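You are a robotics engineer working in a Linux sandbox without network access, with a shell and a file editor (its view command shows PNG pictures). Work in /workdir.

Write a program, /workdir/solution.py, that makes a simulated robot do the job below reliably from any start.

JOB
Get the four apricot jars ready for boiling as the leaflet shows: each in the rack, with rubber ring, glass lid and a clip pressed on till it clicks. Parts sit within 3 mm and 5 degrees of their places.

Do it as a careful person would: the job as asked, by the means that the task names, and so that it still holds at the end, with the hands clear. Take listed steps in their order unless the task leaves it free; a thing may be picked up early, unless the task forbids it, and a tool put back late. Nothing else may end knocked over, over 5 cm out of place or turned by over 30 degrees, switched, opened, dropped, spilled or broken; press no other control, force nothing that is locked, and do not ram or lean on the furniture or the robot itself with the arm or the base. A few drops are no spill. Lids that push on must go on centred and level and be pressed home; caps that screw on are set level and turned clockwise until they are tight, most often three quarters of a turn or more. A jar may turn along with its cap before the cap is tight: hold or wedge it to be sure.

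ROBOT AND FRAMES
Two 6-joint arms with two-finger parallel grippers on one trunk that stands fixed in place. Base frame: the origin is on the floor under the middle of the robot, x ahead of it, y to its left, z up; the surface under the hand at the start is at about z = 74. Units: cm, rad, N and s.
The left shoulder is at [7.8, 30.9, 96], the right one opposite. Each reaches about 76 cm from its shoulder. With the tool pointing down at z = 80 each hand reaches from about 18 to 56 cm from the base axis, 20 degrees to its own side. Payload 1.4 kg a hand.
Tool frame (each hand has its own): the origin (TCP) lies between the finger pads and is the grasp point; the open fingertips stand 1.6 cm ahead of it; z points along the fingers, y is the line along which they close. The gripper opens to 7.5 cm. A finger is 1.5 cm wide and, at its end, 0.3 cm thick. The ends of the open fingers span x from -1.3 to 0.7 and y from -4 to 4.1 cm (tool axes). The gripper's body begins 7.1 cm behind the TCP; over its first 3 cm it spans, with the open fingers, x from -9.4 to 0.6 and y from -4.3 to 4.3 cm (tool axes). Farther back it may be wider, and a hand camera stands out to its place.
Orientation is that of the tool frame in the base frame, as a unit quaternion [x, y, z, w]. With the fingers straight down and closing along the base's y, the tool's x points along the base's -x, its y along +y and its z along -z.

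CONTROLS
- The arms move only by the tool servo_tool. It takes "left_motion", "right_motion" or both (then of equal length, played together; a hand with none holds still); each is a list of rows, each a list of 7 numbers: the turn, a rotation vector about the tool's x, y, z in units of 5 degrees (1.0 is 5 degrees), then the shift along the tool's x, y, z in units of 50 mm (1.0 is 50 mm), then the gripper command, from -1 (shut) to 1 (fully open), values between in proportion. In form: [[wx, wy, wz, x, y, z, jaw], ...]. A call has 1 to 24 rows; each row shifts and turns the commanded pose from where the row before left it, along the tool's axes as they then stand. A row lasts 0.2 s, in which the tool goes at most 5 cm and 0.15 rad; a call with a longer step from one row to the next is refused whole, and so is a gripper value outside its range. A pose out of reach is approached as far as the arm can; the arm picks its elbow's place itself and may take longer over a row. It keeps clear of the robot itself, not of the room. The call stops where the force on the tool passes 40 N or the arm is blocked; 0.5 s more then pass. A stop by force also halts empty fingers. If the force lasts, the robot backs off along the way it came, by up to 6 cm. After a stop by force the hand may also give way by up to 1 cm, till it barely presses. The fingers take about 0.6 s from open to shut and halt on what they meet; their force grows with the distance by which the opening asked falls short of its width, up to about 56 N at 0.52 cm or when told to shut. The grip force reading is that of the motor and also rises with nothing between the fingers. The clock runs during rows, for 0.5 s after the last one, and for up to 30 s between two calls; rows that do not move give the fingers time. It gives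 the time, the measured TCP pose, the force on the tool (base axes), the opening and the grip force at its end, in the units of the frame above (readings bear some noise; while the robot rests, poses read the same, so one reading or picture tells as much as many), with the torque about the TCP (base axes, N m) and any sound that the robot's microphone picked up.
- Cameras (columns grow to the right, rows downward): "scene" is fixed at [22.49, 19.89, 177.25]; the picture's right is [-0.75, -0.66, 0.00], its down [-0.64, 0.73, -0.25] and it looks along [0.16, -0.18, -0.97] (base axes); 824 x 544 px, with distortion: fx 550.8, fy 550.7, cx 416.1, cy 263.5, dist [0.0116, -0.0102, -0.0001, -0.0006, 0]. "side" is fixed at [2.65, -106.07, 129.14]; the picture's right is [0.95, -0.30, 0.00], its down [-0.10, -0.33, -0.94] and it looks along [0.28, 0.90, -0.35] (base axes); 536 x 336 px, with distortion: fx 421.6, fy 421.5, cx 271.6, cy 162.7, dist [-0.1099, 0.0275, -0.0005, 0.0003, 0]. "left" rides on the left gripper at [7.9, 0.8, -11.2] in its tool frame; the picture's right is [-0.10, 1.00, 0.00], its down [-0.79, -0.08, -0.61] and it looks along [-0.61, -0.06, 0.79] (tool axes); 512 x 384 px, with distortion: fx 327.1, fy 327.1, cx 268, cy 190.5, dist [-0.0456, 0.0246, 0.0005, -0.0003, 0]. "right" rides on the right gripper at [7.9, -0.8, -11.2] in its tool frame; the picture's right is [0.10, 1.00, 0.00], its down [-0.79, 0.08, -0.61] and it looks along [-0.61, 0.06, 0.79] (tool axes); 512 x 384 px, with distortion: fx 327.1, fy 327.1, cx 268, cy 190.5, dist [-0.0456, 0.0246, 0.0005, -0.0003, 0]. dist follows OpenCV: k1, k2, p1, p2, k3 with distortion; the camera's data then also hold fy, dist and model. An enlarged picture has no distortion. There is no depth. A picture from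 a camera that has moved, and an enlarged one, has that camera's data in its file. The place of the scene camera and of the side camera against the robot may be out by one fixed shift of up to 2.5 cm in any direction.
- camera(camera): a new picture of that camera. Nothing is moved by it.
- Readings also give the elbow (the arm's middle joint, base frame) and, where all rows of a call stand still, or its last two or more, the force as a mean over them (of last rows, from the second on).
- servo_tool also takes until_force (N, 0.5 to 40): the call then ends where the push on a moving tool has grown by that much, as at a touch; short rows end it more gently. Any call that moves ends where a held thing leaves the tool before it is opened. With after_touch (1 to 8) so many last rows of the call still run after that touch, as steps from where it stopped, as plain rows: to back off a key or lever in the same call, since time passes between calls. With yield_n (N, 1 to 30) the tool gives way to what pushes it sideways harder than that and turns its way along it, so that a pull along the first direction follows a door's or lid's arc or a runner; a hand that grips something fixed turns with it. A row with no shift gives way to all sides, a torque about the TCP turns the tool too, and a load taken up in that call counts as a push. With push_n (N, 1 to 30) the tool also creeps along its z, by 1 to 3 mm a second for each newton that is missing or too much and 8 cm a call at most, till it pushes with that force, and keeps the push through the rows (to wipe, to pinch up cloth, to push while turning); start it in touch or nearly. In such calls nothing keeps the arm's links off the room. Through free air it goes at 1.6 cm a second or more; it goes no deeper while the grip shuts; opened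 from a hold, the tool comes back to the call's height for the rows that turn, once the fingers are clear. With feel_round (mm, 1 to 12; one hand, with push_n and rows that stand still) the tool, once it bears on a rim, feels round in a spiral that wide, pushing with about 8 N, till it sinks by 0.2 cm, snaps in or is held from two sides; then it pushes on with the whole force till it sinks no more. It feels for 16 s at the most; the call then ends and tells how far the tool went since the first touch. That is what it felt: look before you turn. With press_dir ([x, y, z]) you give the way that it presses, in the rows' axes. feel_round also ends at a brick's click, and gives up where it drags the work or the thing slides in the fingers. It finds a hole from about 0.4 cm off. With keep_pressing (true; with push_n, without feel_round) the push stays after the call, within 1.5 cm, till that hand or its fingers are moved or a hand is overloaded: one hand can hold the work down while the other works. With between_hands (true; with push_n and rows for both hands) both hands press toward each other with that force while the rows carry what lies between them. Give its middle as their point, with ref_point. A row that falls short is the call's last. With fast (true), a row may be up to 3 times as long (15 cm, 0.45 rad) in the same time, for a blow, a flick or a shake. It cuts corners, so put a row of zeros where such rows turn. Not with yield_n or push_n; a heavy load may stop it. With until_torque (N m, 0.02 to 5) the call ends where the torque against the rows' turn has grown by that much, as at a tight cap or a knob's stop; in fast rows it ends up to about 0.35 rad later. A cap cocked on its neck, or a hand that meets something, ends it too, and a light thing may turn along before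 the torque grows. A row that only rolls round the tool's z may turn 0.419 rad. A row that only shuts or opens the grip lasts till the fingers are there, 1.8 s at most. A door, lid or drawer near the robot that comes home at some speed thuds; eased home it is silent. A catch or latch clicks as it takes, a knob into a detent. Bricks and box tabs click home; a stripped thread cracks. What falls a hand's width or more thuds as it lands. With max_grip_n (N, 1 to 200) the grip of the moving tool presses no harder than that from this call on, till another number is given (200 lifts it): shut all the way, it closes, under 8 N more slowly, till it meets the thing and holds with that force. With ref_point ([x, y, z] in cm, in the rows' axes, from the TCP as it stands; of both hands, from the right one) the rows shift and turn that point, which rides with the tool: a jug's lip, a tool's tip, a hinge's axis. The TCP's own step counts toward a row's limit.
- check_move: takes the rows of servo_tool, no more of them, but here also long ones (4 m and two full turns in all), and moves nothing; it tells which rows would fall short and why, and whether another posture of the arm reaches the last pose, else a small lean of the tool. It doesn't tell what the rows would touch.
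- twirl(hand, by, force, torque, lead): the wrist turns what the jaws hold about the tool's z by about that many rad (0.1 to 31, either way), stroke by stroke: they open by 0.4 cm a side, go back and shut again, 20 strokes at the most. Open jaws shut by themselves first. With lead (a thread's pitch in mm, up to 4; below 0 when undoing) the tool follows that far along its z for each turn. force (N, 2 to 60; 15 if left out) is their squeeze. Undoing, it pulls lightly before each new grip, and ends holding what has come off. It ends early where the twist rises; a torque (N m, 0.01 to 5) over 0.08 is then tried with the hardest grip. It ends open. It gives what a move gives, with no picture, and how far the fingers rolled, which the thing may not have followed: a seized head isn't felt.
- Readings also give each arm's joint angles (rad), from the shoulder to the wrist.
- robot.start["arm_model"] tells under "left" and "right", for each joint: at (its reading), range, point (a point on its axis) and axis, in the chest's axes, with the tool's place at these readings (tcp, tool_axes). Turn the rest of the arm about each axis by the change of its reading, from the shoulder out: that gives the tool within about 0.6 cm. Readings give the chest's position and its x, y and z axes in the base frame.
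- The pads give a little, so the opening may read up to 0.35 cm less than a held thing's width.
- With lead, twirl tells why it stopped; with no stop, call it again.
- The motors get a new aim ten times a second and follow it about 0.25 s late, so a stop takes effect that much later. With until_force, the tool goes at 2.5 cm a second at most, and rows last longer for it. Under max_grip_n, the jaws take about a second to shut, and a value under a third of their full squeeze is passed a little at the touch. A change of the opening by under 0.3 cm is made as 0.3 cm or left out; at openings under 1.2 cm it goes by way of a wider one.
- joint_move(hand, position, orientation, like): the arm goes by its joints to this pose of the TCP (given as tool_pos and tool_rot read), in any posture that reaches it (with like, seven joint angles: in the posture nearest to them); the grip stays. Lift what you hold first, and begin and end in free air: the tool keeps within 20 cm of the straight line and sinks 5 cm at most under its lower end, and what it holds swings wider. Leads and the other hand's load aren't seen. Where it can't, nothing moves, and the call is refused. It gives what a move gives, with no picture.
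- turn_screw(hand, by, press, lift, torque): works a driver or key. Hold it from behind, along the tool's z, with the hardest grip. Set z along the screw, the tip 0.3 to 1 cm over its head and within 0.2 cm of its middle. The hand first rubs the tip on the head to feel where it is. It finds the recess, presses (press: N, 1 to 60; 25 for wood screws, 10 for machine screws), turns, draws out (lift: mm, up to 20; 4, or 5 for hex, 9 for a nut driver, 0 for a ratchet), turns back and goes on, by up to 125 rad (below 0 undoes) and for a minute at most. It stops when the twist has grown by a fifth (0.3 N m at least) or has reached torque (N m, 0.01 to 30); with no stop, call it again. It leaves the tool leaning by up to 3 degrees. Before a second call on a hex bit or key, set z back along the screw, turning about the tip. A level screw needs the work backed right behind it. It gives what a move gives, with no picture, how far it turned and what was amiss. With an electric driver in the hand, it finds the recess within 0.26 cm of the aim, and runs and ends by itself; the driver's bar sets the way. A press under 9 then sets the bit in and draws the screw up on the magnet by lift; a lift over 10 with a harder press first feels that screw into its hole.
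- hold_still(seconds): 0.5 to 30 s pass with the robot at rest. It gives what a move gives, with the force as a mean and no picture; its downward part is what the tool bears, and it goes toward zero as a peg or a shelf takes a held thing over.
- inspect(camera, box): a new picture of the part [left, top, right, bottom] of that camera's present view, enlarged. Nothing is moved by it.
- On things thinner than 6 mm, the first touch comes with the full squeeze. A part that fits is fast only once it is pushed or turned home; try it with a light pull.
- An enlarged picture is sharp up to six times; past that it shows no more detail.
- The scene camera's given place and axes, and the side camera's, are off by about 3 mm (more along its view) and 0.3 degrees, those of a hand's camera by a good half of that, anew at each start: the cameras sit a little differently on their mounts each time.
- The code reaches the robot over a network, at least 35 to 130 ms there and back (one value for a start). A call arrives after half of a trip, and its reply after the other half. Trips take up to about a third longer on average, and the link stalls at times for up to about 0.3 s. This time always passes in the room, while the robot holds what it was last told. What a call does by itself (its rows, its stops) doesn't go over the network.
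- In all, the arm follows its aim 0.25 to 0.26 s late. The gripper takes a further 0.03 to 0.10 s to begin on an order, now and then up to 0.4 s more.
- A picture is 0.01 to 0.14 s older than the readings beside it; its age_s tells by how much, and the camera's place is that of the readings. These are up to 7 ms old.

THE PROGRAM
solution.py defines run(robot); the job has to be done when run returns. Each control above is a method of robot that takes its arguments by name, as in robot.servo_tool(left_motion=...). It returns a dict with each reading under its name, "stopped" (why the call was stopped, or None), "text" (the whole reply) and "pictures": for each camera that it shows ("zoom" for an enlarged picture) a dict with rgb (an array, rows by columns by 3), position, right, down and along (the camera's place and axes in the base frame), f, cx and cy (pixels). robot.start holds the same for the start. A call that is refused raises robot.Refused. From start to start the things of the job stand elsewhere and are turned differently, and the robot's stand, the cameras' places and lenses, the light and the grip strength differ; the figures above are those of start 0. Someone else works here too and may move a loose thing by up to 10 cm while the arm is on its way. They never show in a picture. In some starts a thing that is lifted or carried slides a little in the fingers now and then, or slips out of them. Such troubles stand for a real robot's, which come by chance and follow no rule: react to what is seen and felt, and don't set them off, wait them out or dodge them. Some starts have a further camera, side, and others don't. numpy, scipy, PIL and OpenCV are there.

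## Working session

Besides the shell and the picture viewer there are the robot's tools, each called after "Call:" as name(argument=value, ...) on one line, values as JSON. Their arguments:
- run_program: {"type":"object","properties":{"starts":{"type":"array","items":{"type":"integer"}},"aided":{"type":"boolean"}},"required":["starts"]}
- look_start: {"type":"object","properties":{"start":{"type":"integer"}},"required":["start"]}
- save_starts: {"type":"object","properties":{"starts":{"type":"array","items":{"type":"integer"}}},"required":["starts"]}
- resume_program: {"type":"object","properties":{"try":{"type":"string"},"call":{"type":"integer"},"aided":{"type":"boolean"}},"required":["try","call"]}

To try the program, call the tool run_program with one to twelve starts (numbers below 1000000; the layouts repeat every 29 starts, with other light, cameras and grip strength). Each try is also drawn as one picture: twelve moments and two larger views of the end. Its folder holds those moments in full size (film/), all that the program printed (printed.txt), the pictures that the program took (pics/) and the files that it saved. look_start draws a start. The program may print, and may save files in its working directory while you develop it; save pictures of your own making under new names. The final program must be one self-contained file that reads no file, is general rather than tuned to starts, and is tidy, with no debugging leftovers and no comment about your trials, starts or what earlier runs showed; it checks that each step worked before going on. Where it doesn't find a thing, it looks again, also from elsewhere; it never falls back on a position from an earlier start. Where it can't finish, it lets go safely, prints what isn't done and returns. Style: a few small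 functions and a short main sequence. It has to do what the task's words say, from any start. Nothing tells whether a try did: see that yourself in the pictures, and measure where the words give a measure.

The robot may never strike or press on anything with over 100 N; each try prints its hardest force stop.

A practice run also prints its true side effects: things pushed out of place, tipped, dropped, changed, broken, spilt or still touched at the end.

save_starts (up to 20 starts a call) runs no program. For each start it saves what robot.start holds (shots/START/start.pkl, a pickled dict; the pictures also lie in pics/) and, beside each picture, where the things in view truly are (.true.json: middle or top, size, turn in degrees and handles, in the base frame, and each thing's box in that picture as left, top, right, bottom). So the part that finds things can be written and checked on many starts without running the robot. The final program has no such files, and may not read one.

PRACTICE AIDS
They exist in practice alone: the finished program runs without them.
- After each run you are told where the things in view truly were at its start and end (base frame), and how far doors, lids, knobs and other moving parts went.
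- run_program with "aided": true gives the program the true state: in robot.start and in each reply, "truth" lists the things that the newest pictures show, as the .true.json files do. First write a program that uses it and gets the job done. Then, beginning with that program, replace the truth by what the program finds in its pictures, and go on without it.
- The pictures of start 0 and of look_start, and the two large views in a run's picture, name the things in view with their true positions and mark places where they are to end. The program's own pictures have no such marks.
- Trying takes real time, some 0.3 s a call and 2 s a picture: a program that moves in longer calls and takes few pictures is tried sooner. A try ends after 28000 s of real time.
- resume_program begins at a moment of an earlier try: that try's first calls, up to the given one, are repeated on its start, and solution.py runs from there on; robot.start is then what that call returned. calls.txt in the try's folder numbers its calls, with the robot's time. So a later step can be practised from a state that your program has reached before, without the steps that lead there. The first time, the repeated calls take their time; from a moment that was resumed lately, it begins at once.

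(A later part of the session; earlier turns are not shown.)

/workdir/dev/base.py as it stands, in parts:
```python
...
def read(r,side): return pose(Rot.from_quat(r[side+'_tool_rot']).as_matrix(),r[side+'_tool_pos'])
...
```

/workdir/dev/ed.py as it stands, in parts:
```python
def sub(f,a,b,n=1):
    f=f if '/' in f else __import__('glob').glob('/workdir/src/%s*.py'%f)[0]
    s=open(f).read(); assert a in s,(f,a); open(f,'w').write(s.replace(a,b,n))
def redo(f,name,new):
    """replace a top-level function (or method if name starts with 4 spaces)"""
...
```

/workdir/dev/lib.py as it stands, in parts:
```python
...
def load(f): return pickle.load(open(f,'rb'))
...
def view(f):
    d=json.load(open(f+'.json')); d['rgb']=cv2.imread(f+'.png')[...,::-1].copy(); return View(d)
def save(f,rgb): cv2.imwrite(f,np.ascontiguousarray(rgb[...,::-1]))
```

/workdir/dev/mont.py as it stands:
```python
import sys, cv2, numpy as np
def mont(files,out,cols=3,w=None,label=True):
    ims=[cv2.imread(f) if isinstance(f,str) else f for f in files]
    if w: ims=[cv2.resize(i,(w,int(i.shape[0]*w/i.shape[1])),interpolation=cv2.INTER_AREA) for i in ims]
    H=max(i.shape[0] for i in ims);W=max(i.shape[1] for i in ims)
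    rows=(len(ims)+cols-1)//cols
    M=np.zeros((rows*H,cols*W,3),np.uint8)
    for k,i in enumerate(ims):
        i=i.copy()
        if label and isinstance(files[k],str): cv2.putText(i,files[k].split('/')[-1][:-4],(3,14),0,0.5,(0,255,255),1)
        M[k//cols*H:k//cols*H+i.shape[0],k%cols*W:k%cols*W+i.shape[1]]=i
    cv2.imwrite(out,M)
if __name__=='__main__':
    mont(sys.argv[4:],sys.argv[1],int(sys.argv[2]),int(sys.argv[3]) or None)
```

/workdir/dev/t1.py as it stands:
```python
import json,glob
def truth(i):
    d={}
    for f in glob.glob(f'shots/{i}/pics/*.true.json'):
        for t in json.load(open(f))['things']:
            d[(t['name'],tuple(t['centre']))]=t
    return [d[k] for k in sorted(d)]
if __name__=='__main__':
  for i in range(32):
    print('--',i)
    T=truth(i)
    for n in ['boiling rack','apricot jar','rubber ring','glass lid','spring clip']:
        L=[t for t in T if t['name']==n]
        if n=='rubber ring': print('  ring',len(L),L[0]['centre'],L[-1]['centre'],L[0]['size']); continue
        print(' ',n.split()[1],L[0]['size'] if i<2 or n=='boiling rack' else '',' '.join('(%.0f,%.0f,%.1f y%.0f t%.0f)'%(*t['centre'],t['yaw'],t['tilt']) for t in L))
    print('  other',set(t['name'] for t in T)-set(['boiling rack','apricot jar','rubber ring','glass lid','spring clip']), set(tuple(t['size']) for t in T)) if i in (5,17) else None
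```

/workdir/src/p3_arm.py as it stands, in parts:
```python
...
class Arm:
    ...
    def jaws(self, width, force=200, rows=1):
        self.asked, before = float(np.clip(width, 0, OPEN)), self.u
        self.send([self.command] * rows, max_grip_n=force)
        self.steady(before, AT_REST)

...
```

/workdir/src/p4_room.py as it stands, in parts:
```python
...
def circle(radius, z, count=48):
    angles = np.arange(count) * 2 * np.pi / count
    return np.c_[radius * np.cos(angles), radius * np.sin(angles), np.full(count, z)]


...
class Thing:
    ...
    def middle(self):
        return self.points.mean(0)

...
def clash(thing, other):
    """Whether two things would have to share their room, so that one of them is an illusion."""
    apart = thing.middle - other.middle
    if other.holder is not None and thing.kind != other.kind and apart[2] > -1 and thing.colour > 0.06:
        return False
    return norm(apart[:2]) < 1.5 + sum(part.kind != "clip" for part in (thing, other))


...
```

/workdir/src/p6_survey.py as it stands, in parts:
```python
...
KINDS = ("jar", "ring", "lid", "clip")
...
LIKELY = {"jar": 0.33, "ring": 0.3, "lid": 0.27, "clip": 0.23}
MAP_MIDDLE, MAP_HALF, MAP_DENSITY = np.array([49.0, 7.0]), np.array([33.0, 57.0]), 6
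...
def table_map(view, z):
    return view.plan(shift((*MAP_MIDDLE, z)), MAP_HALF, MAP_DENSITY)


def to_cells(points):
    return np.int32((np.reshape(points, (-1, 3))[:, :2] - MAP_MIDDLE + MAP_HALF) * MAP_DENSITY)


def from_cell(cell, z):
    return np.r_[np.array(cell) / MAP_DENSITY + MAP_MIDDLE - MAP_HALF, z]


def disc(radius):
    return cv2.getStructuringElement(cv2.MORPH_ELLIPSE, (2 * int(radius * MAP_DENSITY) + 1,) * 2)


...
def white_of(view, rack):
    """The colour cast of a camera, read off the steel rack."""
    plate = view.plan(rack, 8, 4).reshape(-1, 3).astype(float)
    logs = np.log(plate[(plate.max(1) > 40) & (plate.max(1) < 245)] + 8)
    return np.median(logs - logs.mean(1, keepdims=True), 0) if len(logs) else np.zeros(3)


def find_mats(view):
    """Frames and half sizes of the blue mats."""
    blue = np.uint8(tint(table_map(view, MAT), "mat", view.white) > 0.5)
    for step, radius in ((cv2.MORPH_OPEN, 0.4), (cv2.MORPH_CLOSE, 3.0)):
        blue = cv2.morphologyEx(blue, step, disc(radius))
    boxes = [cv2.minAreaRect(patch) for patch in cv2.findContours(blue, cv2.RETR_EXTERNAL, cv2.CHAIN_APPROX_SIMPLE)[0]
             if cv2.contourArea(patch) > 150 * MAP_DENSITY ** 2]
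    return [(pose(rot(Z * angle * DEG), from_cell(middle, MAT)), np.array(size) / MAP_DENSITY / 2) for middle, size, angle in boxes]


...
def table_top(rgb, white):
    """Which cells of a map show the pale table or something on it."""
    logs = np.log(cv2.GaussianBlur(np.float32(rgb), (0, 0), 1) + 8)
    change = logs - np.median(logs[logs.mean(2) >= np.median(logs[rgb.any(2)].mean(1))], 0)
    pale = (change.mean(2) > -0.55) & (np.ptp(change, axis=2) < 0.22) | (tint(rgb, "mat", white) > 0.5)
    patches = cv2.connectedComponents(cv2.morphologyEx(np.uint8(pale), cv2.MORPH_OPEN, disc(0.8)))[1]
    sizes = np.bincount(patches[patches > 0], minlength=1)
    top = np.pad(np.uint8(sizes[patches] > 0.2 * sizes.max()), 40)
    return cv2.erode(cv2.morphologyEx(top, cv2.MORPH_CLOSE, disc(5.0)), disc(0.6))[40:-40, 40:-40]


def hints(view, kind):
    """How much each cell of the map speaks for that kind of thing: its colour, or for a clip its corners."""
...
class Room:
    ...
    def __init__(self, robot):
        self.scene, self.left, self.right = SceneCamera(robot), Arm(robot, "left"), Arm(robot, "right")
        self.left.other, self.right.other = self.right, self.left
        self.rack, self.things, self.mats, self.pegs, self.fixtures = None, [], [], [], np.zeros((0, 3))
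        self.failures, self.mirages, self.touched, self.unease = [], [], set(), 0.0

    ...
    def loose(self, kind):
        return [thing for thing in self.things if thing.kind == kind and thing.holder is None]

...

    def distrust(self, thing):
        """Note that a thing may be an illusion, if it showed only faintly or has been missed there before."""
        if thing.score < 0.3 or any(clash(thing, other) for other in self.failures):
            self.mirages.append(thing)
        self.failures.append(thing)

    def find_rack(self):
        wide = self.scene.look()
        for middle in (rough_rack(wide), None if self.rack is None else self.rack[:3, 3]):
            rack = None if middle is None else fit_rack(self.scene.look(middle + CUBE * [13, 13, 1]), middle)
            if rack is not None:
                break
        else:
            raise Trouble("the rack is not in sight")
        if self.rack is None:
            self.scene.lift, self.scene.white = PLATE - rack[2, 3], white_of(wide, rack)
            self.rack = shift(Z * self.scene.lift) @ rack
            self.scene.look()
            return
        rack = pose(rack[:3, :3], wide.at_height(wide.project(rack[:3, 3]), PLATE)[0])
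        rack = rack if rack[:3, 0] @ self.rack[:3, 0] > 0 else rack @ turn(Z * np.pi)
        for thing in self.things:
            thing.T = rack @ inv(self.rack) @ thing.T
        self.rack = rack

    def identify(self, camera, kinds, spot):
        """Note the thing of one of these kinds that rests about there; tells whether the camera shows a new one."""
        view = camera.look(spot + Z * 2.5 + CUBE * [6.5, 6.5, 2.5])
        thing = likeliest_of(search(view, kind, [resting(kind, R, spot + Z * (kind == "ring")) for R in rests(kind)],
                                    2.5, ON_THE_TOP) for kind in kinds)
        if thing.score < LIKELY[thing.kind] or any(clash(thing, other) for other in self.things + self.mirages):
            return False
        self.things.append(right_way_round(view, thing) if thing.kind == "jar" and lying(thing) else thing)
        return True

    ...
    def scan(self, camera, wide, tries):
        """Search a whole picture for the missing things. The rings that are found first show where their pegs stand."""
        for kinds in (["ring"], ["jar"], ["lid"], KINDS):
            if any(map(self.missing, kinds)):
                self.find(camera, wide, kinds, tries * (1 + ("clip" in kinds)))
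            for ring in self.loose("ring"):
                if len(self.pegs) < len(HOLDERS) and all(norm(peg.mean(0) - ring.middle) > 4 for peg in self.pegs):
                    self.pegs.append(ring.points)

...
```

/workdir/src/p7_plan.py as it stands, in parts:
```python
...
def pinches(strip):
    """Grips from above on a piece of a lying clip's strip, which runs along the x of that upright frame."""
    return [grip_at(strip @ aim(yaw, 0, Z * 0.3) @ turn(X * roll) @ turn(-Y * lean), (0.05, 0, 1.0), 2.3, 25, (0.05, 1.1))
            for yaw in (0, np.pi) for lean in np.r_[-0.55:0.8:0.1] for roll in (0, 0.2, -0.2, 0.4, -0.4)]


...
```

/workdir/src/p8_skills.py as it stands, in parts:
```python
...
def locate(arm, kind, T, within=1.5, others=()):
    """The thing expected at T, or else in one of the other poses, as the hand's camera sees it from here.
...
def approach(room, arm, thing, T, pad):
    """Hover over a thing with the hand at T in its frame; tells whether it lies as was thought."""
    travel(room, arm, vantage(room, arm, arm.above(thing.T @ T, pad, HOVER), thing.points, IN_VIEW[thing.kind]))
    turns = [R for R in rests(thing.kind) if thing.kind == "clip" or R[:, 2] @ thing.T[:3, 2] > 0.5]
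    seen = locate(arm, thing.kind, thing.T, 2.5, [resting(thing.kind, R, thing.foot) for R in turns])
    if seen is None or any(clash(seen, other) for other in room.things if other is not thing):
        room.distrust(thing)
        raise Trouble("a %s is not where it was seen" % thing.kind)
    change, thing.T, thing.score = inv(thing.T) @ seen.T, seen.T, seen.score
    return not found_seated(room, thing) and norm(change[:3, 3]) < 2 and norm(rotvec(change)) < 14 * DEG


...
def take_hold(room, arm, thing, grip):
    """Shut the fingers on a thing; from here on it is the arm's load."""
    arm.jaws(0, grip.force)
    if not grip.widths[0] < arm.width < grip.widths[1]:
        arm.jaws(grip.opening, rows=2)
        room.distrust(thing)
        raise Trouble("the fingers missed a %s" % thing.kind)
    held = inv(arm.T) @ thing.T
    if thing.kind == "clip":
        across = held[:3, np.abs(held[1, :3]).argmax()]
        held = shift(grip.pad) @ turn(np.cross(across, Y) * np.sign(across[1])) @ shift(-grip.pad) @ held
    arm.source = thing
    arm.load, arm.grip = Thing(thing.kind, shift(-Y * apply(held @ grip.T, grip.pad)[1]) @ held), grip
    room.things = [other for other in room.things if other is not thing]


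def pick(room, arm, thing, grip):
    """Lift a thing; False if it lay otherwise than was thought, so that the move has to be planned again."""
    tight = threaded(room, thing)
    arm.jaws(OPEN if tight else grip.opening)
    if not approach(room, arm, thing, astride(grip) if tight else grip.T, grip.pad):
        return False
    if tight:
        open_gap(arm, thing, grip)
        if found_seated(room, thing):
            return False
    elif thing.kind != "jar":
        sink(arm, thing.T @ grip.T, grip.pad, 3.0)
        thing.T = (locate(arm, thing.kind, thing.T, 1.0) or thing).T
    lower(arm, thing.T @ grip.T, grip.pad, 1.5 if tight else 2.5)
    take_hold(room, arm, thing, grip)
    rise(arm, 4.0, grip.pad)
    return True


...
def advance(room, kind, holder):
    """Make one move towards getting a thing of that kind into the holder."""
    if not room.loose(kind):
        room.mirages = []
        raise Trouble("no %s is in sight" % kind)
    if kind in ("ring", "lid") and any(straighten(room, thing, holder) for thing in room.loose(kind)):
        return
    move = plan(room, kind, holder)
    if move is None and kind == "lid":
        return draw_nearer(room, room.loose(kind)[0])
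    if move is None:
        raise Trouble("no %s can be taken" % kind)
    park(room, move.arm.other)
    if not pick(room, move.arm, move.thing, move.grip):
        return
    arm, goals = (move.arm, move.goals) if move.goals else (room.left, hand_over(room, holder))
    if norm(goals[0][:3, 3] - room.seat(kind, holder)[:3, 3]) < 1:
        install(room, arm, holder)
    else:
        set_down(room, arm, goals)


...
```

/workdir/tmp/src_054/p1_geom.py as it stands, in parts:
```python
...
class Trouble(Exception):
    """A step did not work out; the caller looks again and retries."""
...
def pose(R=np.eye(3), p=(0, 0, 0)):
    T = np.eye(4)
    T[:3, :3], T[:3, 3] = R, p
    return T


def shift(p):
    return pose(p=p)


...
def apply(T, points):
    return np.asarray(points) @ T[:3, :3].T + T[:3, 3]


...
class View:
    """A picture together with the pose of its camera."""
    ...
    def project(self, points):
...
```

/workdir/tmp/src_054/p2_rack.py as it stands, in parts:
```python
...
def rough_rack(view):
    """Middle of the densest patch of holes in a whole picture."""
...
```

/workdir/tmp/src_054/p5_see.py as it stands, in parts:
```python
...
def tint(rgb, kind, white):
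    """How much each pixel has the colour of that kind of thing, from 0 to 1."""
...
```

View /workdir/tmp/m.jpg

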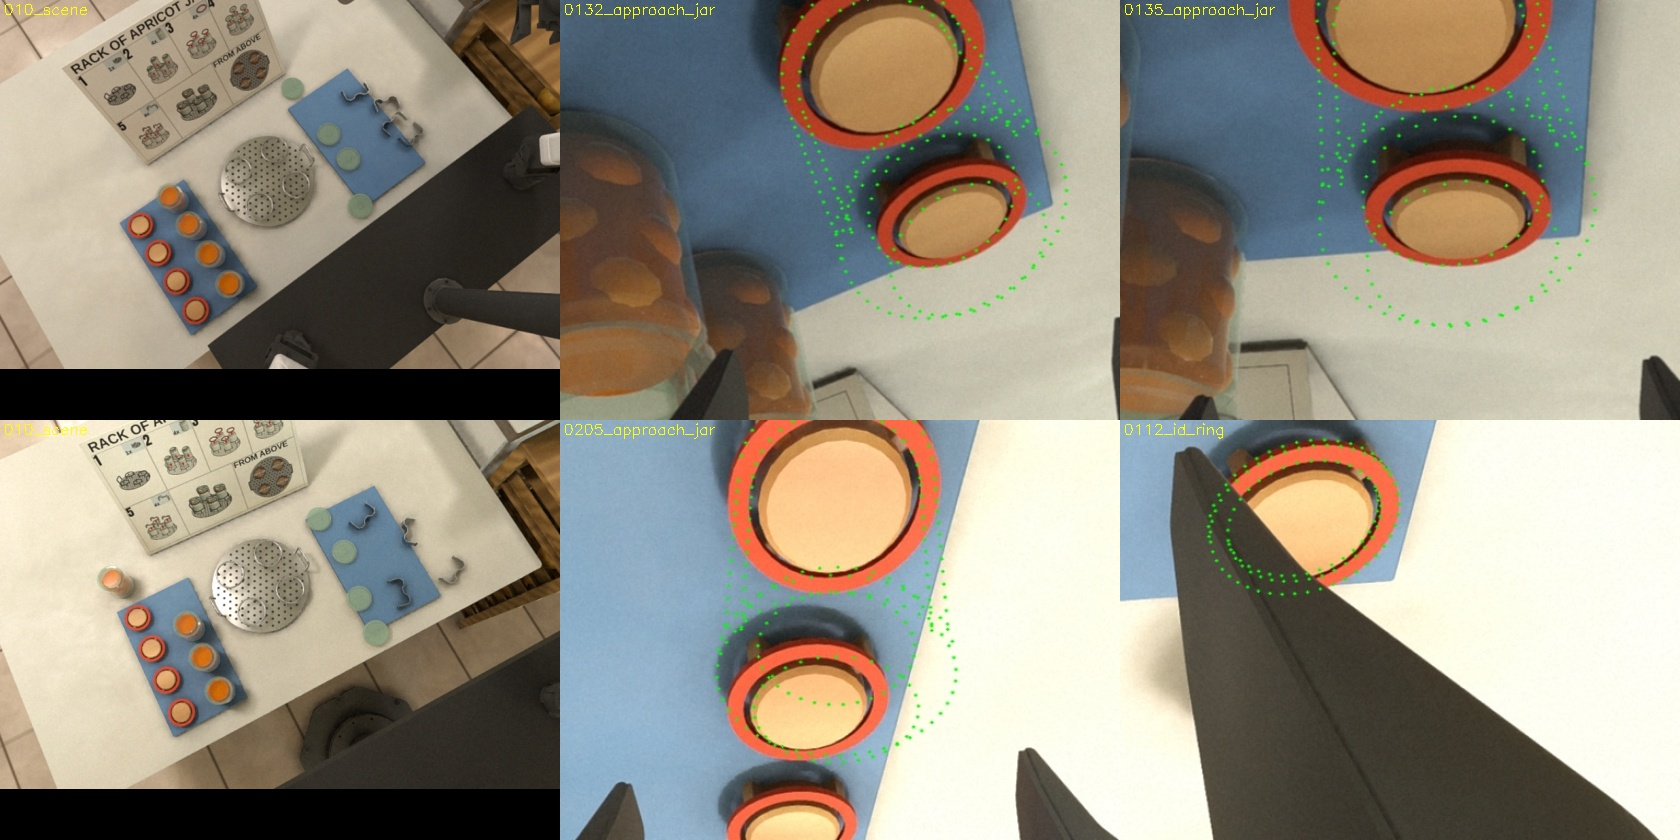

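```bash
cd /workdir; cat dev/lib.py | head -40; cat > tmp/t.py <<'E'
from lib import *
import glob
for s in (114,125):
    R='runs/055_start%d'%s
    cp=sorted(glob.glob(R+'/cp/*.pkl'),key=lambda f:int(f.split('/')[-1][:-4]))[0]
    room,off=load(cp)
    j=json.load(open(R+'/pics/010_scene.json')); pic=dict(j,rgb=cv2.imread(R+'/pics/010_scene.png')[...,::-1].copy())
    v=View(pic); v.T=shift(Z*room.scene.lift)@v.given; v.white=room.scene.white
    print(s,v.white,[(t.kind,t.middle.round(0),round(t.score,2),round(t.colour,2)) for t in room.things if t.kind in('jar','ring')])
    rgb=table_map(v,MID_HEIGHT['ring'])
    ims=[rgb,np.dstack([tint(rgb,'ring',v.white),tint(rgb,'jar',v.white),table_top(rgb,v.white)*0.5])*255]
    save('tmp/h%d.png'%s,np.uint8(np.hstack(ims)))
    for p in ([(23.8,43.5),(47.2,43.5)] if s==114 else [(38.8,38.5),(62.2,38.5)]):
        c=to_cells(circle(2.6,0,8)+np.r_[p,0]+off); px=rgb[c[:,1],c[:,0]]; L=np.log(px+8.)-v.white
        print(px[:4].tolist(),'r-g',(L[:,0]-L[:,1]).round(2),'g-b',(L[:,1]-L[:,2]).round(2))
E
dev/py tmp/t.py; dev/py dev/mont.py tmp/m.jpg 2 800 tmp/h114.png tmp/h125.png
```

```text
import glob,pickle,time,sys,os
for f in sorted(glob.glob('/workdir/src/p*.py')): exec(compile(open(f).read(),f,'exec'))
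np.set_printoptions(precision=2,suppress=True,linewidth=170)
sys.path.insert(0,'/workdir/dev')
from mont import mont
from t1 import truth
def load(f): return pickle.load(open(f,'rb'))
def refit(a):
    if len(a.error)==len(ERROR_SIZE): return
    a.error=least_squares(lambda error: np.concatenate([error / ERROR_SIZE] + [a.misfit(s, error) for s in a.sightings]),0*ERROR_SIZE,x_scale=ERROR_SIZE).x
import json
def view(f):
    d=json.load(open(f+'.json')); d['rgb']=cv2.imread(f+'.png')[...,::-1].copy(); return View(d)
def save(f,rgb): cv2.imwrite(f,np.ascontiguousarray(rgb[...,::-1]))
114 [ 0.1   0.03 -0.13] [('ring', array([24., 44., 76.]), np.float64(0.81), np.float32(1.0)), ('ring', array([32., 44., 76.]), np.float64(0.8), np.float32(1.0)), ('jar', array([48., 34., 80.]), np.float64(0.63), np.float32(0.45)), ('jar', array([46., 43., 80.]), np.float64(0.39), np.float32(0.42)), ('jar', array([24., 34., 80.]), np.float64(0.68), np.float32(0.8)), ('jar', array([39., 43., 79.]), np.float64(0.34), np.float32(0.38))]
[[163, 64, 44], [166, 64, 39], [164, 63, 43], [157, 61, 36]] r-g [0.8  0.81 0.82 0.8  0.82 0.82 0.88 0.87] g-b [0.16 0.26 0.16 0.28 0.2  0.2  0.21 0.16]
[[183, 73, 56], [171, 67, 41], [162, 62, 43], [183, 78, 50]] r-g [0.79 0.8  0.82 0.73 0.82 0.81 0.77 0.69] g-b [0.07 0.26 0.15 0.23 0.21 0.14 0.12 0.01]
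125 [ 0.08  0.03 -0.11] [('jar', array([39., 27., 80.]), np.float64(0.72), np.float32(0.82)), ('jar', array([47., 27., 80.]), np.float64(0.69), np.float32(0.7)), ('jar', array([55., 27., 80.]), np.float64(0.6), np.float32(0.6)), ('jar', array([38., 36., 80.]), np.float64(0.39), np.float32(0.33)), ('ring', array([55., 37., 76.]), np.float64(0.8), np.float32(1.0)), ('ring', array([47., 37., 76.]), np.float64(0.81), np.float32(1.0)), ('ring', array([63., 37., 76.]), np.float64(0.8), np.float32(1.0))]
[[142, 55, 35], [131, 51, 18], [158, 62, 40], [193, 78, 50]] r-g [0.81 0.8  0.81 0.8  0.68 0.61 0.76 0.83] g-b [0.24 0.68 0.23 0.25 0.06 0.07 0.12 0.17]
[[172, 74, 58], [122, 46, 17], [203, 85, 60], [206, 83, 61]] r-g [0.73 0.83 0.77 0.8  0.63 0.74 0.77 0.8 ] g-b [0.07 0.63 0.17 0.13 0.04 0.19 0.12 0.2 ]
```

View /workdir/tmp/m.jpg

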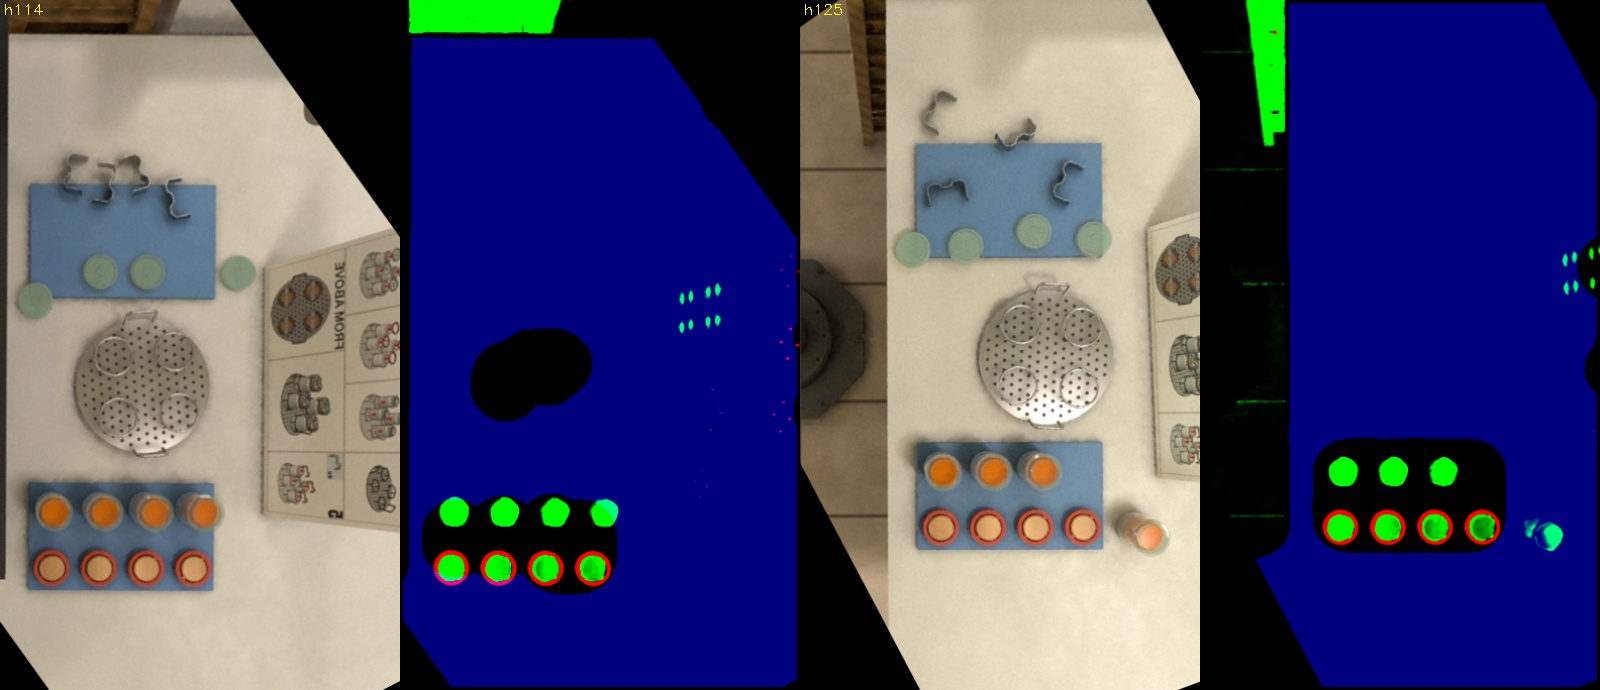

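```bash
cd /workdir; awk '$1>=593 && $1<=606' runs/055_start119/log.txt | cut -c1-200; echo; awk '$1>=808 && $1<=836' runs/055_start114/log.txt | cut -c1-200; echo;  awk '$1>=455 && $1<=468' runs/055_start111/log.txt | grep -v " f " | cut -c1-200
```

```text
 593      f trim    n1 want [ 0.  0.  0.  5. -2. -2.] short [ 0.  0.  1. -4. -2.  6.] p [59.26 -1.54 84.25] cmd [  9.   7.   8.  13. -20.  -8.] F [-1.8, 0.6, 1.2]
 593   slip True [ 0.06  0.01 -0.62] [-0.1  0.2 -0.2] F [-1.8, 0.6, 1.2]
 594      f stroke  n1 want [ 0. 15.  0. -9.  0. -1.] short [ 0. 11.  1.  7.  4. -0.] p [59.53 -1.66 84.22] cmd [  9.  27.   8. -22. -15. -10.] F [-1.4, 1.8, 1.9]
 595     bear 8 [-0.31 -0.18 -0.91] [0.2, -0.4, 6.5]
 596     bear 8 [-0.32 -0.12 -0.93] [-3.0, 1.9, 6.5]
 597     bear 8 [-0.25 -0.09 -0.94] [-2.4, 1.4, 8.4]
 598     bear 8 [-0.26 -0.12 -0.94] [-4.1, 1.5, 7.8]
 599     bear 8 [-0.21 -0.11 -0.94] [-1.8, 1.6, 7.9]
 600     bear 8 [-0.2 -0.1 -0.9] [-2.5, 1.8, 5.6]
 601     bear 8 [-0.11 -0.1  -0.94] [-2.0, 2.4, 6.2]
 602    STOP stopped in row 11 (left hand): the arm was blocked; the commanded pose is now the measured one
 602     bear 8 [-0.05 -0.11 -0.72] [-2.2, 1.2, 3.0]
 603     bear 0 [ 0.03 -0.08 -0.58] [-1.4, 1.5, 0.6]
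 604      f stroke  n3 want [  0. -75.   0.  35.  -4.   3.] short [-1. -8.  1. -8. -1. -2.] p [59.47 -1.54 87.08] cmd [  8. -60.   9.   7. -20.  10.] F [3.3, -2.0, -0.6]
 606      f stroke  n2 want [ 0. 18.  0.  2. 21.  1.] short [ 0. 11. -2. -0.  7. -2.] p [59.41 -1.46 87.69] cmd [ 9. 27.  6. 15. 20. 10.] F [-1.9, 1.1, 1.2]

 810      f stroke  n3 want [  0. -80.   0.  58.   0.   0.] short [  0.  -8.   1. -14.   0.   0.] p [47.3  42.98 79.61] cmd [ -5. -27.   1.   9.  12.  13.] F [1.4, 1.5, -1.4]
 812      f go      n3 want [-55. -57.  15.  -7. -28. -51.] short [-1. -5. -2. -2. -2. -1.] p [48.18 41.02 81.33] cmd [ -6. -29.  12. -12. -16. -17.] F [3.0, 0.7, -1.8]
 813      f stroke  n2 want [  0.  48.   0. -38.  -2.  -2.] short [-0. -2. -1.  1.  2.  1.] p [48.32 41.12 79.5 ] cmd [ -6.  22.  -0. -11. -13. -15.] F [-0.2, -0.1, 1.4]
 814   see open_gap   ring s0.71 d [ 0.29 -0.39  0.04] r2 tilt 0.1 err [-0.14  0.19  0.09] T 0 
 815      f stroke  n1 want [  0.  22.   0. -23.  36.  21.] short [ 0.  5. -2.  8.  4.  3.] p [48.81 40.83 78.93] cmd [-6. 28. -1. -3. 16. 16.] F [-1.1, 0.0, 0.2]
 816      f trim    n1 want [ 0.  0.  0. 10.  4.  3.] short [-0. -0. -1.  5.  0.  1.] p [48.7  40.75 78.88] cmd [-6.  2. -1. 20. 15. 16.] F [0.2, 0.7, 0.4]
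 817      f trim    n1 want [0. 0. 0. 4. 1. 1.] short [-0. -0. -0.  5.  0. -1.] p [48.69 40.75 78.86] cmd [-6.  2. -2. 23. 14. 15.] F [1.3, 0.9, 0.3]
 818      f trim    n1 want [ 0.  0.  0.  4.  0. -1.] short [ 0. -0. -1. -6. -5. -4.] p [48.46 40.61 78.79] cmd [-6.  1. -2. 15.  9. 12.] F [-0.2, 0.1, 0.3]
 819      f trim    n1 want [ 0.  0.  0. -8. -8. -4.] short [ 0. -0. -1. -3. -2. -1.] p [48.52 40.67 78.79] cmd [ -6.   2.  -2.  -9. -16. -17.] F [0.9, 0.4, 0.2]
 820      f stroke  n3 want [  0.  44.   0. -37.  -2.  -1.] short [ 0.  8.  1.  6. -0.  5.] p [48.94 40.79 77.54] cmd [ -6.  31.  -1.  -2. -15. -11.] F [-0.3, 0.3, 1.3]
 821      f stroke  n1 want [ 0.  9.  0.  8. -0.  5.] short [ 0.  7.  1.  7. -0.  4.] p [48.92 40.78 77.5 ] cmd [ -6.  35.  -1.  24. -15.  19.] F [-2.1, -0.2, 3.7]
 822      f trim    n1 want [ 0.  0.  0. 14. -1.  4.] short [ 0.  1.  1. 14.  0. -0.] p [48.96 40.81 77.54] cmd [ -6.   2.  -0.  36. -15.  17.] F [-0.2, -0.4, 1.2]
 823      f trim    n1 want [ 0.  0.  0. 16. -1. -0.] short [ 0.  0. -0. 16.  1. -2.] p [48.96 40.82 77.56] cmd [ -6.   2.  -1.  46. -13.  16.] F [1.2, 1.0, 0.0]
 823   lowered miss [-0.36 -0.11 -0.41] [0.7 1.6 0.1] F [1.2, 1.0, 0.0]
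 824    STOP stopped in row 1 (left hand): the force on the tool passed its limit at 47 N (the readings are from after the stop); the commanded pose is now the measured one
 824   hold left 0.38 miss [-0.38 -0.21 -0.64]
 825      f stroke  n3 want [   0. -106.    0.   72.    0.    0.] short [  0. -10.  -2. -11.   1.  -9.] p [48.48 40.83 81.23] cmd [ -6. -38.  -3.  27. -14.   8.] F [1.7, 0.2, -1.5]
 827      f travel  n18 want [-983. -513.  326.   67.  -42. -141.] short [ -1.  -3.  -3. -26.   2.  -7.] p [32.27  7.43 90.02] cmd [ -6.  21. -21.  12. -13. -20.] F [-2.2, 1.9, -1.3]
 828   load ring #0 s0.60 (0.60) w0.38 d [-0.29 -0.06  0.08] r [ 0. -0. -1.] tilt 5.3 err [ 0.21 -0.02 -0.12] T 5
 829   see true_seat  jar  s0.53 d [ 0.08 -0.13  0.03] r1 tilt 0.6 err [ 0.18 -0.01  0.03] T 0 
 829   seat d [ 0.01 -0.08  0.03]
 830      f stroke  n4 want [  0. 106.   0. -60.  14.  11.] short [-0. -7. -0. -6. -8. -5.] p [32.44  7.   86.68] cmd [ -6.  17.  -1. -10.   7.  13.] F [-0.7, 0.7, 0.8]
 831      f trim    n1 want [  0.   0.   0.  -9. -10.  -5.] short [-0.  0.  0. -3. -4. -3.] p [32.58  6.94 86.73] cmd [ -6.   2.  -0. -11. -19. -16.] F [0.7, 0.9, 0.0]
 832      f trim    n1 want [ 0.  0.  0. -3. -3. -3.] short [ 0.  0. -0. -2. -1. -3.] p [32.62  6.96 86.74] cmd [ -6.   2.  -1. -12. -18. -18.] F [-0.1, 1.1, 0.7]
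 833      f stroke  n2 want [  0.  45.   0. -21.  -1.  -3.] short [-0. -3. -1.  1.  0. -3.] p [32.66  6.97 85.25] cmd [ -6.  17.  -2. -10. -17. -20.] F [-1.5, 0.5, 0.8]
 833   lowered miss [ 0.02 -0.05  0.13] [0.9 0.2 0.2] F [-1.5, 0.5, 0.8]
 835      f stroke  n4 want [   0. -180.    0.   65.   -2.    0.] short [ -0.   7.  -0. -25.   2.   1.] p [32.23  7.42 90.74] cmd [ -6. -17.  -1.  13. -15. -17.] F [0.9, -1.3, -0.8]
 836   see install    ring s0.69 d [-0.01  0.07  0.33] r9 tilt 8.9 err [ 0.23  0.08 -0.09] T 9 
 836   ASKEW ring
 836 NUDGE ring [34.35  8.96 82.91] tilt 8.9 uphill -3 ('right', 'yaw 86 lean 22')

 457   see approach   clip s0.61 d [ 0.18 -0.16  0.01] r1 tilt 89.8 err [-0.1  -0.21 -0.12] T 90 
 461   see pick       clip s0.09 d [1.78 0.33 0.7 ] r4 tilt 86.9 NONE
 465   lowered miss [-0.01 -0.03  0.16] [-0.1  0.5 -0.1] F [-0.3, 0.4, -0.2]
 466   MISSED width 0.03 F [-0.8, -0.2, 0.1]
 468 TROUBLE/PRINT the fingers missed a clip
```

```bash
cd /workdir; grep -n "mirage\|failures\|distrust" src/*.py dev/*.py | cut -c1-170; cat > tmp/e.py <<'E'
from ed import *
redo('p6','find_mats','''def blue_cells(rgb, white):
    """Which cells of a map belong to a blue mat, with the gaps filled that the things on it leave."""
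    blue = cv2.morphologyEx(np.uint8(tint(rgb, "mat", white) > 0.5), cv2.MORPH_OPEN, disc(0.4))
    return cv2.morphologyEx(blue, cv2.MORPH_CLOSE, disc(3.0))


def outlines(mask):
    return cv2.findContours(mask, cv2.RETR_EXTERNAL, cv2.CHAIN_APPROX_SIMPLE)[0]


def find_mats(view):
    """Frames and half sizes of the blue mats."""
    boxes = [cv2.minAreaRect(patch) for patch in outlines(blue_cells(table_map(view, MAT), view.white))
             if cv2.contourArea(patch) > 150 * MAP_DENSITY ** 2]
    return [(pose(rot(Z * angle * DEG), from_cell(middle, MAT)), np.array(size) / MAP_DENSITY / 2)
            for middle, size, angle in boxes]
''')
sub('p6','| (tint(rgb, "mat", white) > 0.5)\n','| (blue_cells(rgb, white) > 0)\n')
sub('p6','''    top = np.pad(np.uint8(sizes[patches] > 0.2 * sizes.max()), 40)
    return cv2.erode(cv2.morphologyEx(top, cv2.MORPH_CLOSE, disc(5.0)), disc(0.6))[40:-40, 40:-40]''',
'''    top = cv2.morphologyEx(np.pad(np.uint8(sizes[patches] > 0.2 * sizes.max()), 40), cv2.MORPH_CLOSE, disc(5.0))
    return cv2.erode(cv2.drawContours(top, outlines(top), -1, 1, cv2.FILLED), disc(0.6))[40:-40, 40:-40]''')
sub('p6','self.failures, self.mirages, self.touched, self.unease = [], [], set(), 0.0','self.failures, self.touched, self.unease = collections.deque(maxlen=6), set(), 0.0')
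import re
s=open('/workdir/src/p6_survey.py').read()
a=s.index('    def distrust'); b=s.index('    def find_rack')
s=s[:a]+'''    def believes(self, thing):
        """Whether a thing shows well enough. Where one has lately been sought in vain, it has to show better."""
        doubts = sum(clash(thing, other) for other in self.failures if other.kind == thing.kind)
        return thing.score > LIKELY[thing.kind] + 0.08 * doubts and not any(clash(thing, other) for other in self.things)

'''+s[b:]
open('/workdir/src/p6_survey.py','w').write(s)
sub('p6','if thing.score < LIKELY[thing.kind] or any(clash(thing, other) for other in self.things + self.mirages):','if not self.believes(thing):')
sub('p6','(["ring"], ["jar"], ["lid"], KINDS)','(["ring"], ["ring", "jar"], ["lid"], KINDS)')
sub('p8','''other is not thing):
        room.distrust(thing)''','''other is not thing):
        room.failures.append(thing)''')
sub('p8','''        arm.jaws(grip.opening, rows=2)
        room.distrust(thing)''','''        room.failures.extend([thing] * (arm.width < grip.widths[0]))
        arm.jaws(grip.opening, rows=2)''')
sub('p8','room.mirages = []','room.failures.clear()')
sub('p8','''    if move is None:
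        raise Trouble("no %s can''','''    if move is None:
        room.failures.extend(room.loose(kind))
        raise Trouble("no %s can''')
sub('p8','''        thing.T = (locate(arm, thing.kind, thing.T, 1.0) or thing).T
''','''        seen = locate(arm, thing.kind, thing.T, 1.0)
        if seen is None and not approach(room, arm, thing, grip.T, grip.pad):
            return False
        thing.T = (seen or thing).T
''')
sub('p7','2.3, 25, (0.05, 1.1))','2.3, 25, (0.05, 1.5))')
E
dev/py tmp/e.py; grep -n "mirage\|distrust" src/*.py; dev/py tmp/t.py >/dev/null; dev/py dev/mont.py tmp/m.jpg 2 600 tmp/h114.png tmp/h125.png; ls dev tmp/*.py | tr '\n' ' '
```

```text
src/p6_survey.py:127:        self.failures, self.mirages, self.touched, self.unease = [], [], set(), 0.0
src/p6_survey.py:175:    def distrust(self, thing):
src/p6_survey.py:177:        if thing.score < 0.3 or any(clash(thing, other) for other in self.failures):
src/p6_survey.py:178:            self.mirages.append(thing)
src/p6_survey.py:179:        self.failures.append(thing)
src/p6_survey.py:205:        if thing.score < LIKELY[thing.kind] or any(clash(thing, other) for other in self.things + self.mirages):
src/p8_skills.py:177:        room.distrust(thing)
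src/p8_skills.py:223:        room.distrust(thing)
src/p8_skills.py:438:        room.mirages = []
tmp/a.py tmp/b.py tmp/bias.py tmp/blk.py tmp/c.py tmp/d.py tmp/e.py tmp/ez.py tmp/f.py tmp/far.py tmp/fl.py tmp/fl2.py tmp/k.py tmp/ps.py tmp/rs.py tmp/sc.py tmp/t.py tmp/tn.py tmp/tn2.py tmp/x.py  dev: __pycache__ arm0.py b1.py base.py bl.py c1.py c2.py d1.py d2.py d3.py d4.py d5.py d6.py dry.py dryall.sh ed.py exp.py f1.py f2.py f3.py f4.py h1.py h2.py harness.py j1.py k1.py k2.py kin.py l1.py l2.py last.sh lf.py lg.sh lib.py m1.py m2.py mont.py p1.py py r1.py r2.py r3.py r4.py r5.py reach.py s1.py stub.sh t1.py t2.py tr.sh why.py x1.py 
```

View /workdir/tmp/m.jpg

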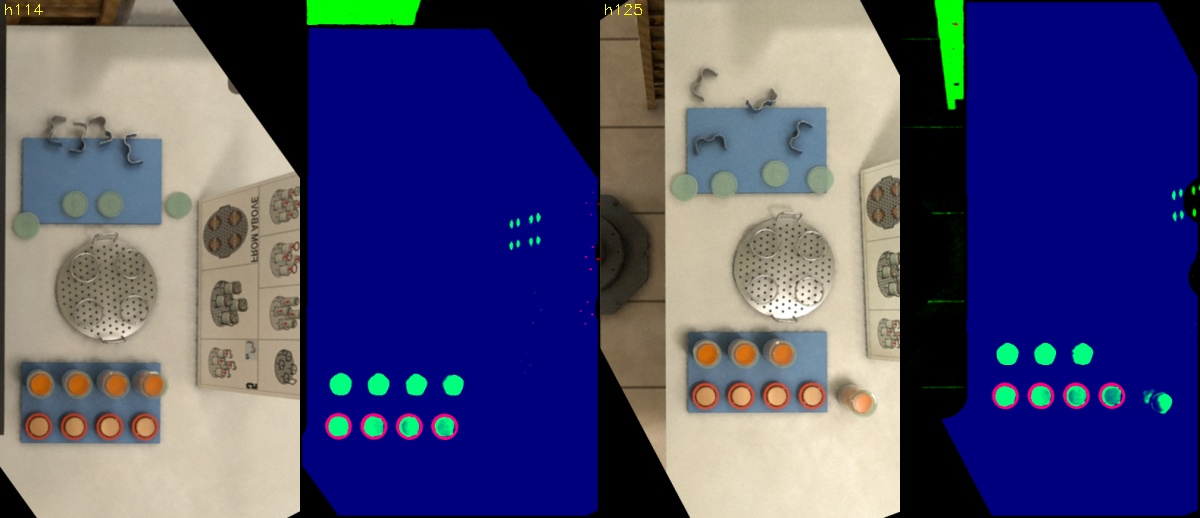

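Call:
save_starts(starts=[200,201,202,203,204,205,206,207,208,209,210,211,212,213,214,215,216,217,218,219])

```text
shots/200: start.pkl, pics/000_scene.true.json, pics/000_right.true.json, pics/000_left.true.json, pics/000_side.true.json
shots/201: start.pkl, pics/000_scene.true.json, pics/000_right.true.json, pics/000_left.true.json, pics/000_side.true.json
shots/202: start.pkl, pics/000_scene.true.json, pics/000_right.true.json, pics/000_left.true.json, pics/000_side.true.json
shots/203: start.pkl, pics/000_scene.true.json, pics/000_right.true.json, pics/000_left.true.json, pics/000_side.true.json
shots/204: start.pkl, pics/000_scene.true.json, pics/000_right.true.json, pics/000_left.true.json, pics/000_side.true.json
shots/205: start.pkl, pics/000_scene.true.json, pics/000_right.true.json, pics/000_left.true.json, pics/000_side.true.json
shots/206: start.pkl, pics/000_scene.true.json, pics/000_right.true.json, pics/000_left.true.json, pics/000_side.true.json
shots/207: start.pkl, pics/000_scene.true.json, pics/000_right.true.json, pics/000_left.true.json, pics/000_side.true.json
shots/208: start.pkl, pics/000_scene.true.json, pics/000_right.true.json, pics/000_left.true.json, pics/000_side.true.json
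shots/209: start.pkl, pics/000_scene.true.json, pics/000_right.true.json, pics/000_left.true.json, pics/000_side.true.json
shots/210: start.pkl, pics/000_scene.true.json, pics/000_right.true.json, pics/000_left.true.json, pics/000_side.true.json
shots/211: start.pkl, pics/000_scene.true.json, pics/000_right.true.json, pics/000_left.true.json, pics/000_side.true.json
shots/212: start.pkl, pics/000_scene.true.json, pics/000_right.true.json, pics/000_left.true.json, pics/000_side.true.json
shots/213: start.pkl, pics/000_scene.true.json, pics/000_right.true.json, pics/000_left.true.json, pics/000_side.true.json
shots/214: start.pkl, pics/000_scene.true.json, pics/000_right.true.json, pics/000_left.true.json, pics/000_side.true.json
shots/215: start.pkl, pics/000_scene.true.json, pics/000_right.true.json, pics/000_left.true.json, pics/000_side.true.json
shots/216: start.pkl, pics/000_scene.true.json, pics/000_right.true.json, pics/000_left.true.json, pics/000_side.true.json
shots/217: start.pkl, pics/000_scene.true.json, pics/000_right.true.json, pics/000_left.true.json, pics/000_side.true.json
shots/218: start.pkl, pics/000_scene.true.json, pics/000_right.true.json, pics/000_left.true.json, pics/000_side.true.json
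shots/219: start.pkl, pics/000_scene.true.json, pics/000_right.true.json, pics/000_left.true.json, pics/000_side.true.json
```

Call:
save_starts(starts=[220,221,222,223,224,225,226,227,228,229,230,231,232,233,234,235,236,237,238,239])

```text
shots/220: start.pkl, pics/000_scene.true.json, pics/000_right.true.json, pics/000_left.true.json, pics/000_side.true.json
shots/221: start.pkl, pics/000_scene.true.json, pics/000_right.true.json, pics/000_left.true.json, pics/000_side.true.json
shots/222: start.pkl, pics/000_scene.true.json, pics/000_right.true.json, pics/000_left.true.json, pics/000_side.true.json
shots/223: start.pkl, pics/000_scene.true.json, pics/000_right.true.json, pics/000_left.true.json, pics/000_side.true.json
shots/224: start.pkl, pics/000_scene.true.json, pics/000_right.true.json, pics/000_left.true.json, pics/000_side.true.json
shots/225: start.pkl, pics/000_scene.true.json, pics/000_right.true.json, pics/000_left.true.json, pics/000_side.true.json
shots/226: start.pkl, pics/000_scene.true.json, pics/000_right.true.json, pics/000_left.true.json, pics/000_side.true.json
shots/227: start.pkl, pics/000_scene.true.json, pics/000_right.true.json, pics/000_left.true.json, pics/000_side.true.json
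shots/228: start.pkl, pics/000_scene.true.json, pics/000_right.true.json, pics/000_left.true.json, pics/000_side.true.json
shots/229: start.pkl, pics/000_scene.true.json, pics/000_right.true.json, pics/000_left.true.json, pics/000_side.true.json
shots/230: start.pkl, pics/000_scene.true.json, pics/000_right.true.json, pics/000_left.true.json, pics/000_side.true.json
shots/231: start.pkl, pics/000_scene.true.json, pics/000_right.true.json, pics/000_left.true.json, pics/000_side.true.json
shots/232: start.pkl, pics/000_scene.true.json, pics/000_right.true.json, pics/000_left.true.json, pics/000_side.true.json
shots/233: start.pkl, pics/000_scene.true.json, pics/000_right.true.json, pics/000_left.true.json, pics/000_side.true.json
shots/234: start.pkl, pics/000_scene.true.json, pics/000_right.true.json, pics/000_left.true.json, pics/000_side.true.json
shots/235: start.pkl, pics/000_scene.true.json, pics/000_right.true.json, pics/000_left.true.json, pics/000_side.true.json
shots/236: start.pkl, pics/000_scene.true.json, pics/000_right.true.json, pics/000_left.true.json, pics/000_side.true.json
shots/237: start.pkl, pics/000_scene.true.json, pics/000_right.true.json, pics/000_left.true.json, pics/000_side.true.json
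shots/238: start.pkl, pics/000_scene.true.json, pics/000_right.true.json, pics/000_left.true.json, pics/000_side.true.json
shots/239: start.pkl, pics/000_scene.true.json, pics/000_right.true.json, pics/000_left.true.json, pics/000_side.true.json
```

Call:
save_starts(starts=[240,241,242,243,244,245,246,247,248,249,250,251,252,253,254,255,256,257,258,259])

```text
shots/240: start.pkl, pics/000_scene.true.json, pics/000_right.true.json, pics/000_left.true.json, pics/000_side.true.json
shots/241: start.pkl, pics/000_scene.true.json, pics/000_right.true.json, pics/000_left.true.json, pics/000_side.true.json
shots/242: start.pkl, pics/000_scene.true.json, pics/000_right.true.json, pics/000_left.true.json, pics/000_side.true.json
shots/243: start.pkl, pics/000_scene.true.json, pics/000_right.true.json, pics/000_left.true.json, pics/000_side.true.json
shots/244: start.pkl, pics/000_scene.true.json, pics/000_right.true.json, pics/000_left.true.json, pics/000_side.true.json
shots/245: start.pkl, pics/000_scene.true.json, pics/000_right.true.json, pics/000_left.true.json, pics/000_side.true.json
shots/246: start.pkl, pics/000_scene.true.json, pics/000_right.true.json, pics/000_left.true.json, pics/000_side.true.json
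shots/247: start.pkl, pics/000_scene.true.json, pics/000_right.true.json, pics/000_left.true.json, pics/000_side.true.json
shots/248: start.pkl, pics/000_scene.true.json, pics/000_right.true.json, pics/000_left.true.json, pics/000_side.true.json
shots/249: start.pkl, pics/000_scene.true.json, pics/000_right.true.json, pics/000_left.true.json, pics/000_side.true.json
shots/250: start.pkl, pics/000_scene.true.json, pics/000_right.true.json, pics/000_left.true.json, pics/000_side.true.json
shots/251: start.pkl, pics/000_scene.true.json, pics/000_right.true.json, pics/000_left.true.json, pics/000_side.true.json
shots/252: start.pkl, pics/000_scene.true.json, pics/000_right.true.json, pics/000_left.true.json, pics/000_side.true.json
shots/253: start.pkl, pics/000_scene.true.json, pics/000_right.true.json, pics/000_left.true.json, pics/000_side.true.json
shots/254: start.pkl, pics/000_scene.true.json, pics/000_right.true.json, pics/000_left.true.json, pics/000_side.true.json
shots/255: start.pkl, pics/000_scene.true.json, pics/000_right.true.json, pics/000_left.true.json, pics/000_side.true.json
shots/256: start.pkl, pics/000_scene.true.json, pics/000_right.true.json, pics/000_left.true.json, pics/000_side.true.json
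shots/257: start.pkl, pics/000_scene.true.json, pics/000_right.true.json, pics/000_left.true.json, pics/000_side.true.json
shots/258: start.pkl, pics/000_scene.true.json, pics/000_right.true.json, pics/000_left.true.json, pics/000_side.true.json
shots/259: start.pkl, pics/000_scene.true.json, pics/000_right.true.json, pics/000_left.true.json, pics/000_side.true.json
```

```bash
cd /workdir; cat > tmp/t2.py <<'E'
from lib import *
bad=[]
for i in range(200,260):
    st=load(f'shots/{i}/start.pkl'); T=truth(i); w=View(st['pictures']['scene'])
    things=json.load(open(f'shots/{i}/pics/000_scene.true.json'))['things']
    rk=[t for t in T if 'rack' in t['name']][0]; rack=pose(rot(Z*rk['yaw']*DEG),(*rk['centre'][:2],PLATE))
    jr=[t for t in things if t['name'].split()[-1] in ('ring','lid')]
    f=least_squares(lambda x:(View(w.picture,shift(x)@w.given).project(np.array([t['centre'] for t in jr]))-np.array([np.reshape(t['box'],(2,2)).mean(0) for t in jr])).ravel(),np.zeros(3),loss='soft_l1')
    w.T=shift(f.x)@w.given; w.white=white_of(w,rack)
    hands=np.concatenate([apply(pose(Rotation.from_quat(st[s+'_tool_rot']).as_matrix(),st[s+'_tool_pos']),HAND_SHAPE) for s in ('left','right')]); hp=cKDTree(w.project(hands))
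    out=[]; r=rough_rack(w)
    if r is None or norm((r-rack[:3,3])[:2])>3: out.append(('rack',None if r is None else round(norm((r-rack[:3,3])[:2]),1)))
    m=find_mats(w)
    if len(m)!=2: out.append(('mats',len(m)))
    for k in KINDS:
        h=hints(w,k); top=table_top(table_map(w,MID_HEIGHT[k]),w.white)
        reach = np.hypot(*np.mgrid[-20:21, -20:21]) / MAP_DENSITY; K=np.float32((reach >= FOOTPRINT[k][0]) & (reach <= FOOTPRINT[k][1])); ev=cv2.filter2D(h,-1,K/K.sum())
        for t in things:
            if t['name'].split()[-1]!=k: continue
            c=to_cells(np.array(t['centre']))[0]; e=ev[c[1]-4:c[1]+5,c[0]-4:c[0]+5].max(); near=hp.query(w.project(np.array(t['centre'])))[0]
            if near>40 and (not top[c[1],c[0]] or e<{'jar':0.2,'ring':0.4,'lid':0.4,'clip':0.012}[k]): out.append((k,np.round(t['centre'][:2]).tolist(),int(top[c[1],c[0]]),round(float(e),2)))
    if out: print(i,i%29,out); bad.append(i)
E
dev/py tmp/t2.py
```

```text
200 26 [('jar', [44.0, 39.0], 1, 0.06)]
201 27 [('rack', np.float64(7.3)), ('jar', [24.0, 34.0], 0, 0.0), ('jar', [32.0, 34.0], 0, 0.0), ('jar', [39.0, 34.0], 0, 0.0), ('jar', [47.0, 34.0], 0, 0.0), ('ring', [24.0, 44.0], 0, 0.0), ('ring', [32.0, 44.0], 0, 0.0), ('ring', [39.0, 44.0], 0, 0.0), ('ring', [47.0, 44.0], 0, 0.0)]
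202 28 [('jar', [35.0, 30.0], 1, 0.09)]
203 0 [('rack', np.float64(3.1))]
204 1 [('jar', [28.0, 39.0], 0, 0.16)]
208 5 [('jar', [42.0, 29.0], 1, 0.16)]Traceback (most recent call last):
  File "/workdir/tmp/t2.py", line 8, in <module>
    f=least_squares(lambda x:(View(w.picture,shift(x)@w.given).project(np.array([t['centre'] for t in jr]))-np.array([np.reshape(t['box'],(2,2)).mean(0) for t in jr])).ravel(),np.zeros(3),loss='soft_l1')
    return func(*args, **kwargs)
    vector_fun = VectorFunction(
        fun_wrapped,
    ...<6 lines>...
        workers=workers
    )
    self._update_fun()
    ~~~~~~~~~~~~~~~~^^
    self.f = self.fun_wrapped(xp_copy(self.x))
             ~~~~~~~~~~~~~~~~^^^^^^^^^^^^^^^^^
    return np.atleast_1d(self.fun(x))
                         ~~~~~~~~^^^
    return self.f(x, *self.args, **self.kwargs)
           ~~~~~~^^^^^^^^^^^^^^^^^^^^^^^^^^^^^^
  File "/workdir/tmp/t2.py", line 8, in <lambda>
    f=least_squares(lambda x:(View(w.picture,shift(x)@w.given).project(np.array([t['centre'] for t in jr]))-np.array([np.reshape(t['box'],(2,2)).mean(0) for t in jr])).ravel(),np.zeros(3),loss='soft_l1')
                                                                                                                                 ~^^^^^^^
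KeyError: 'box'
```

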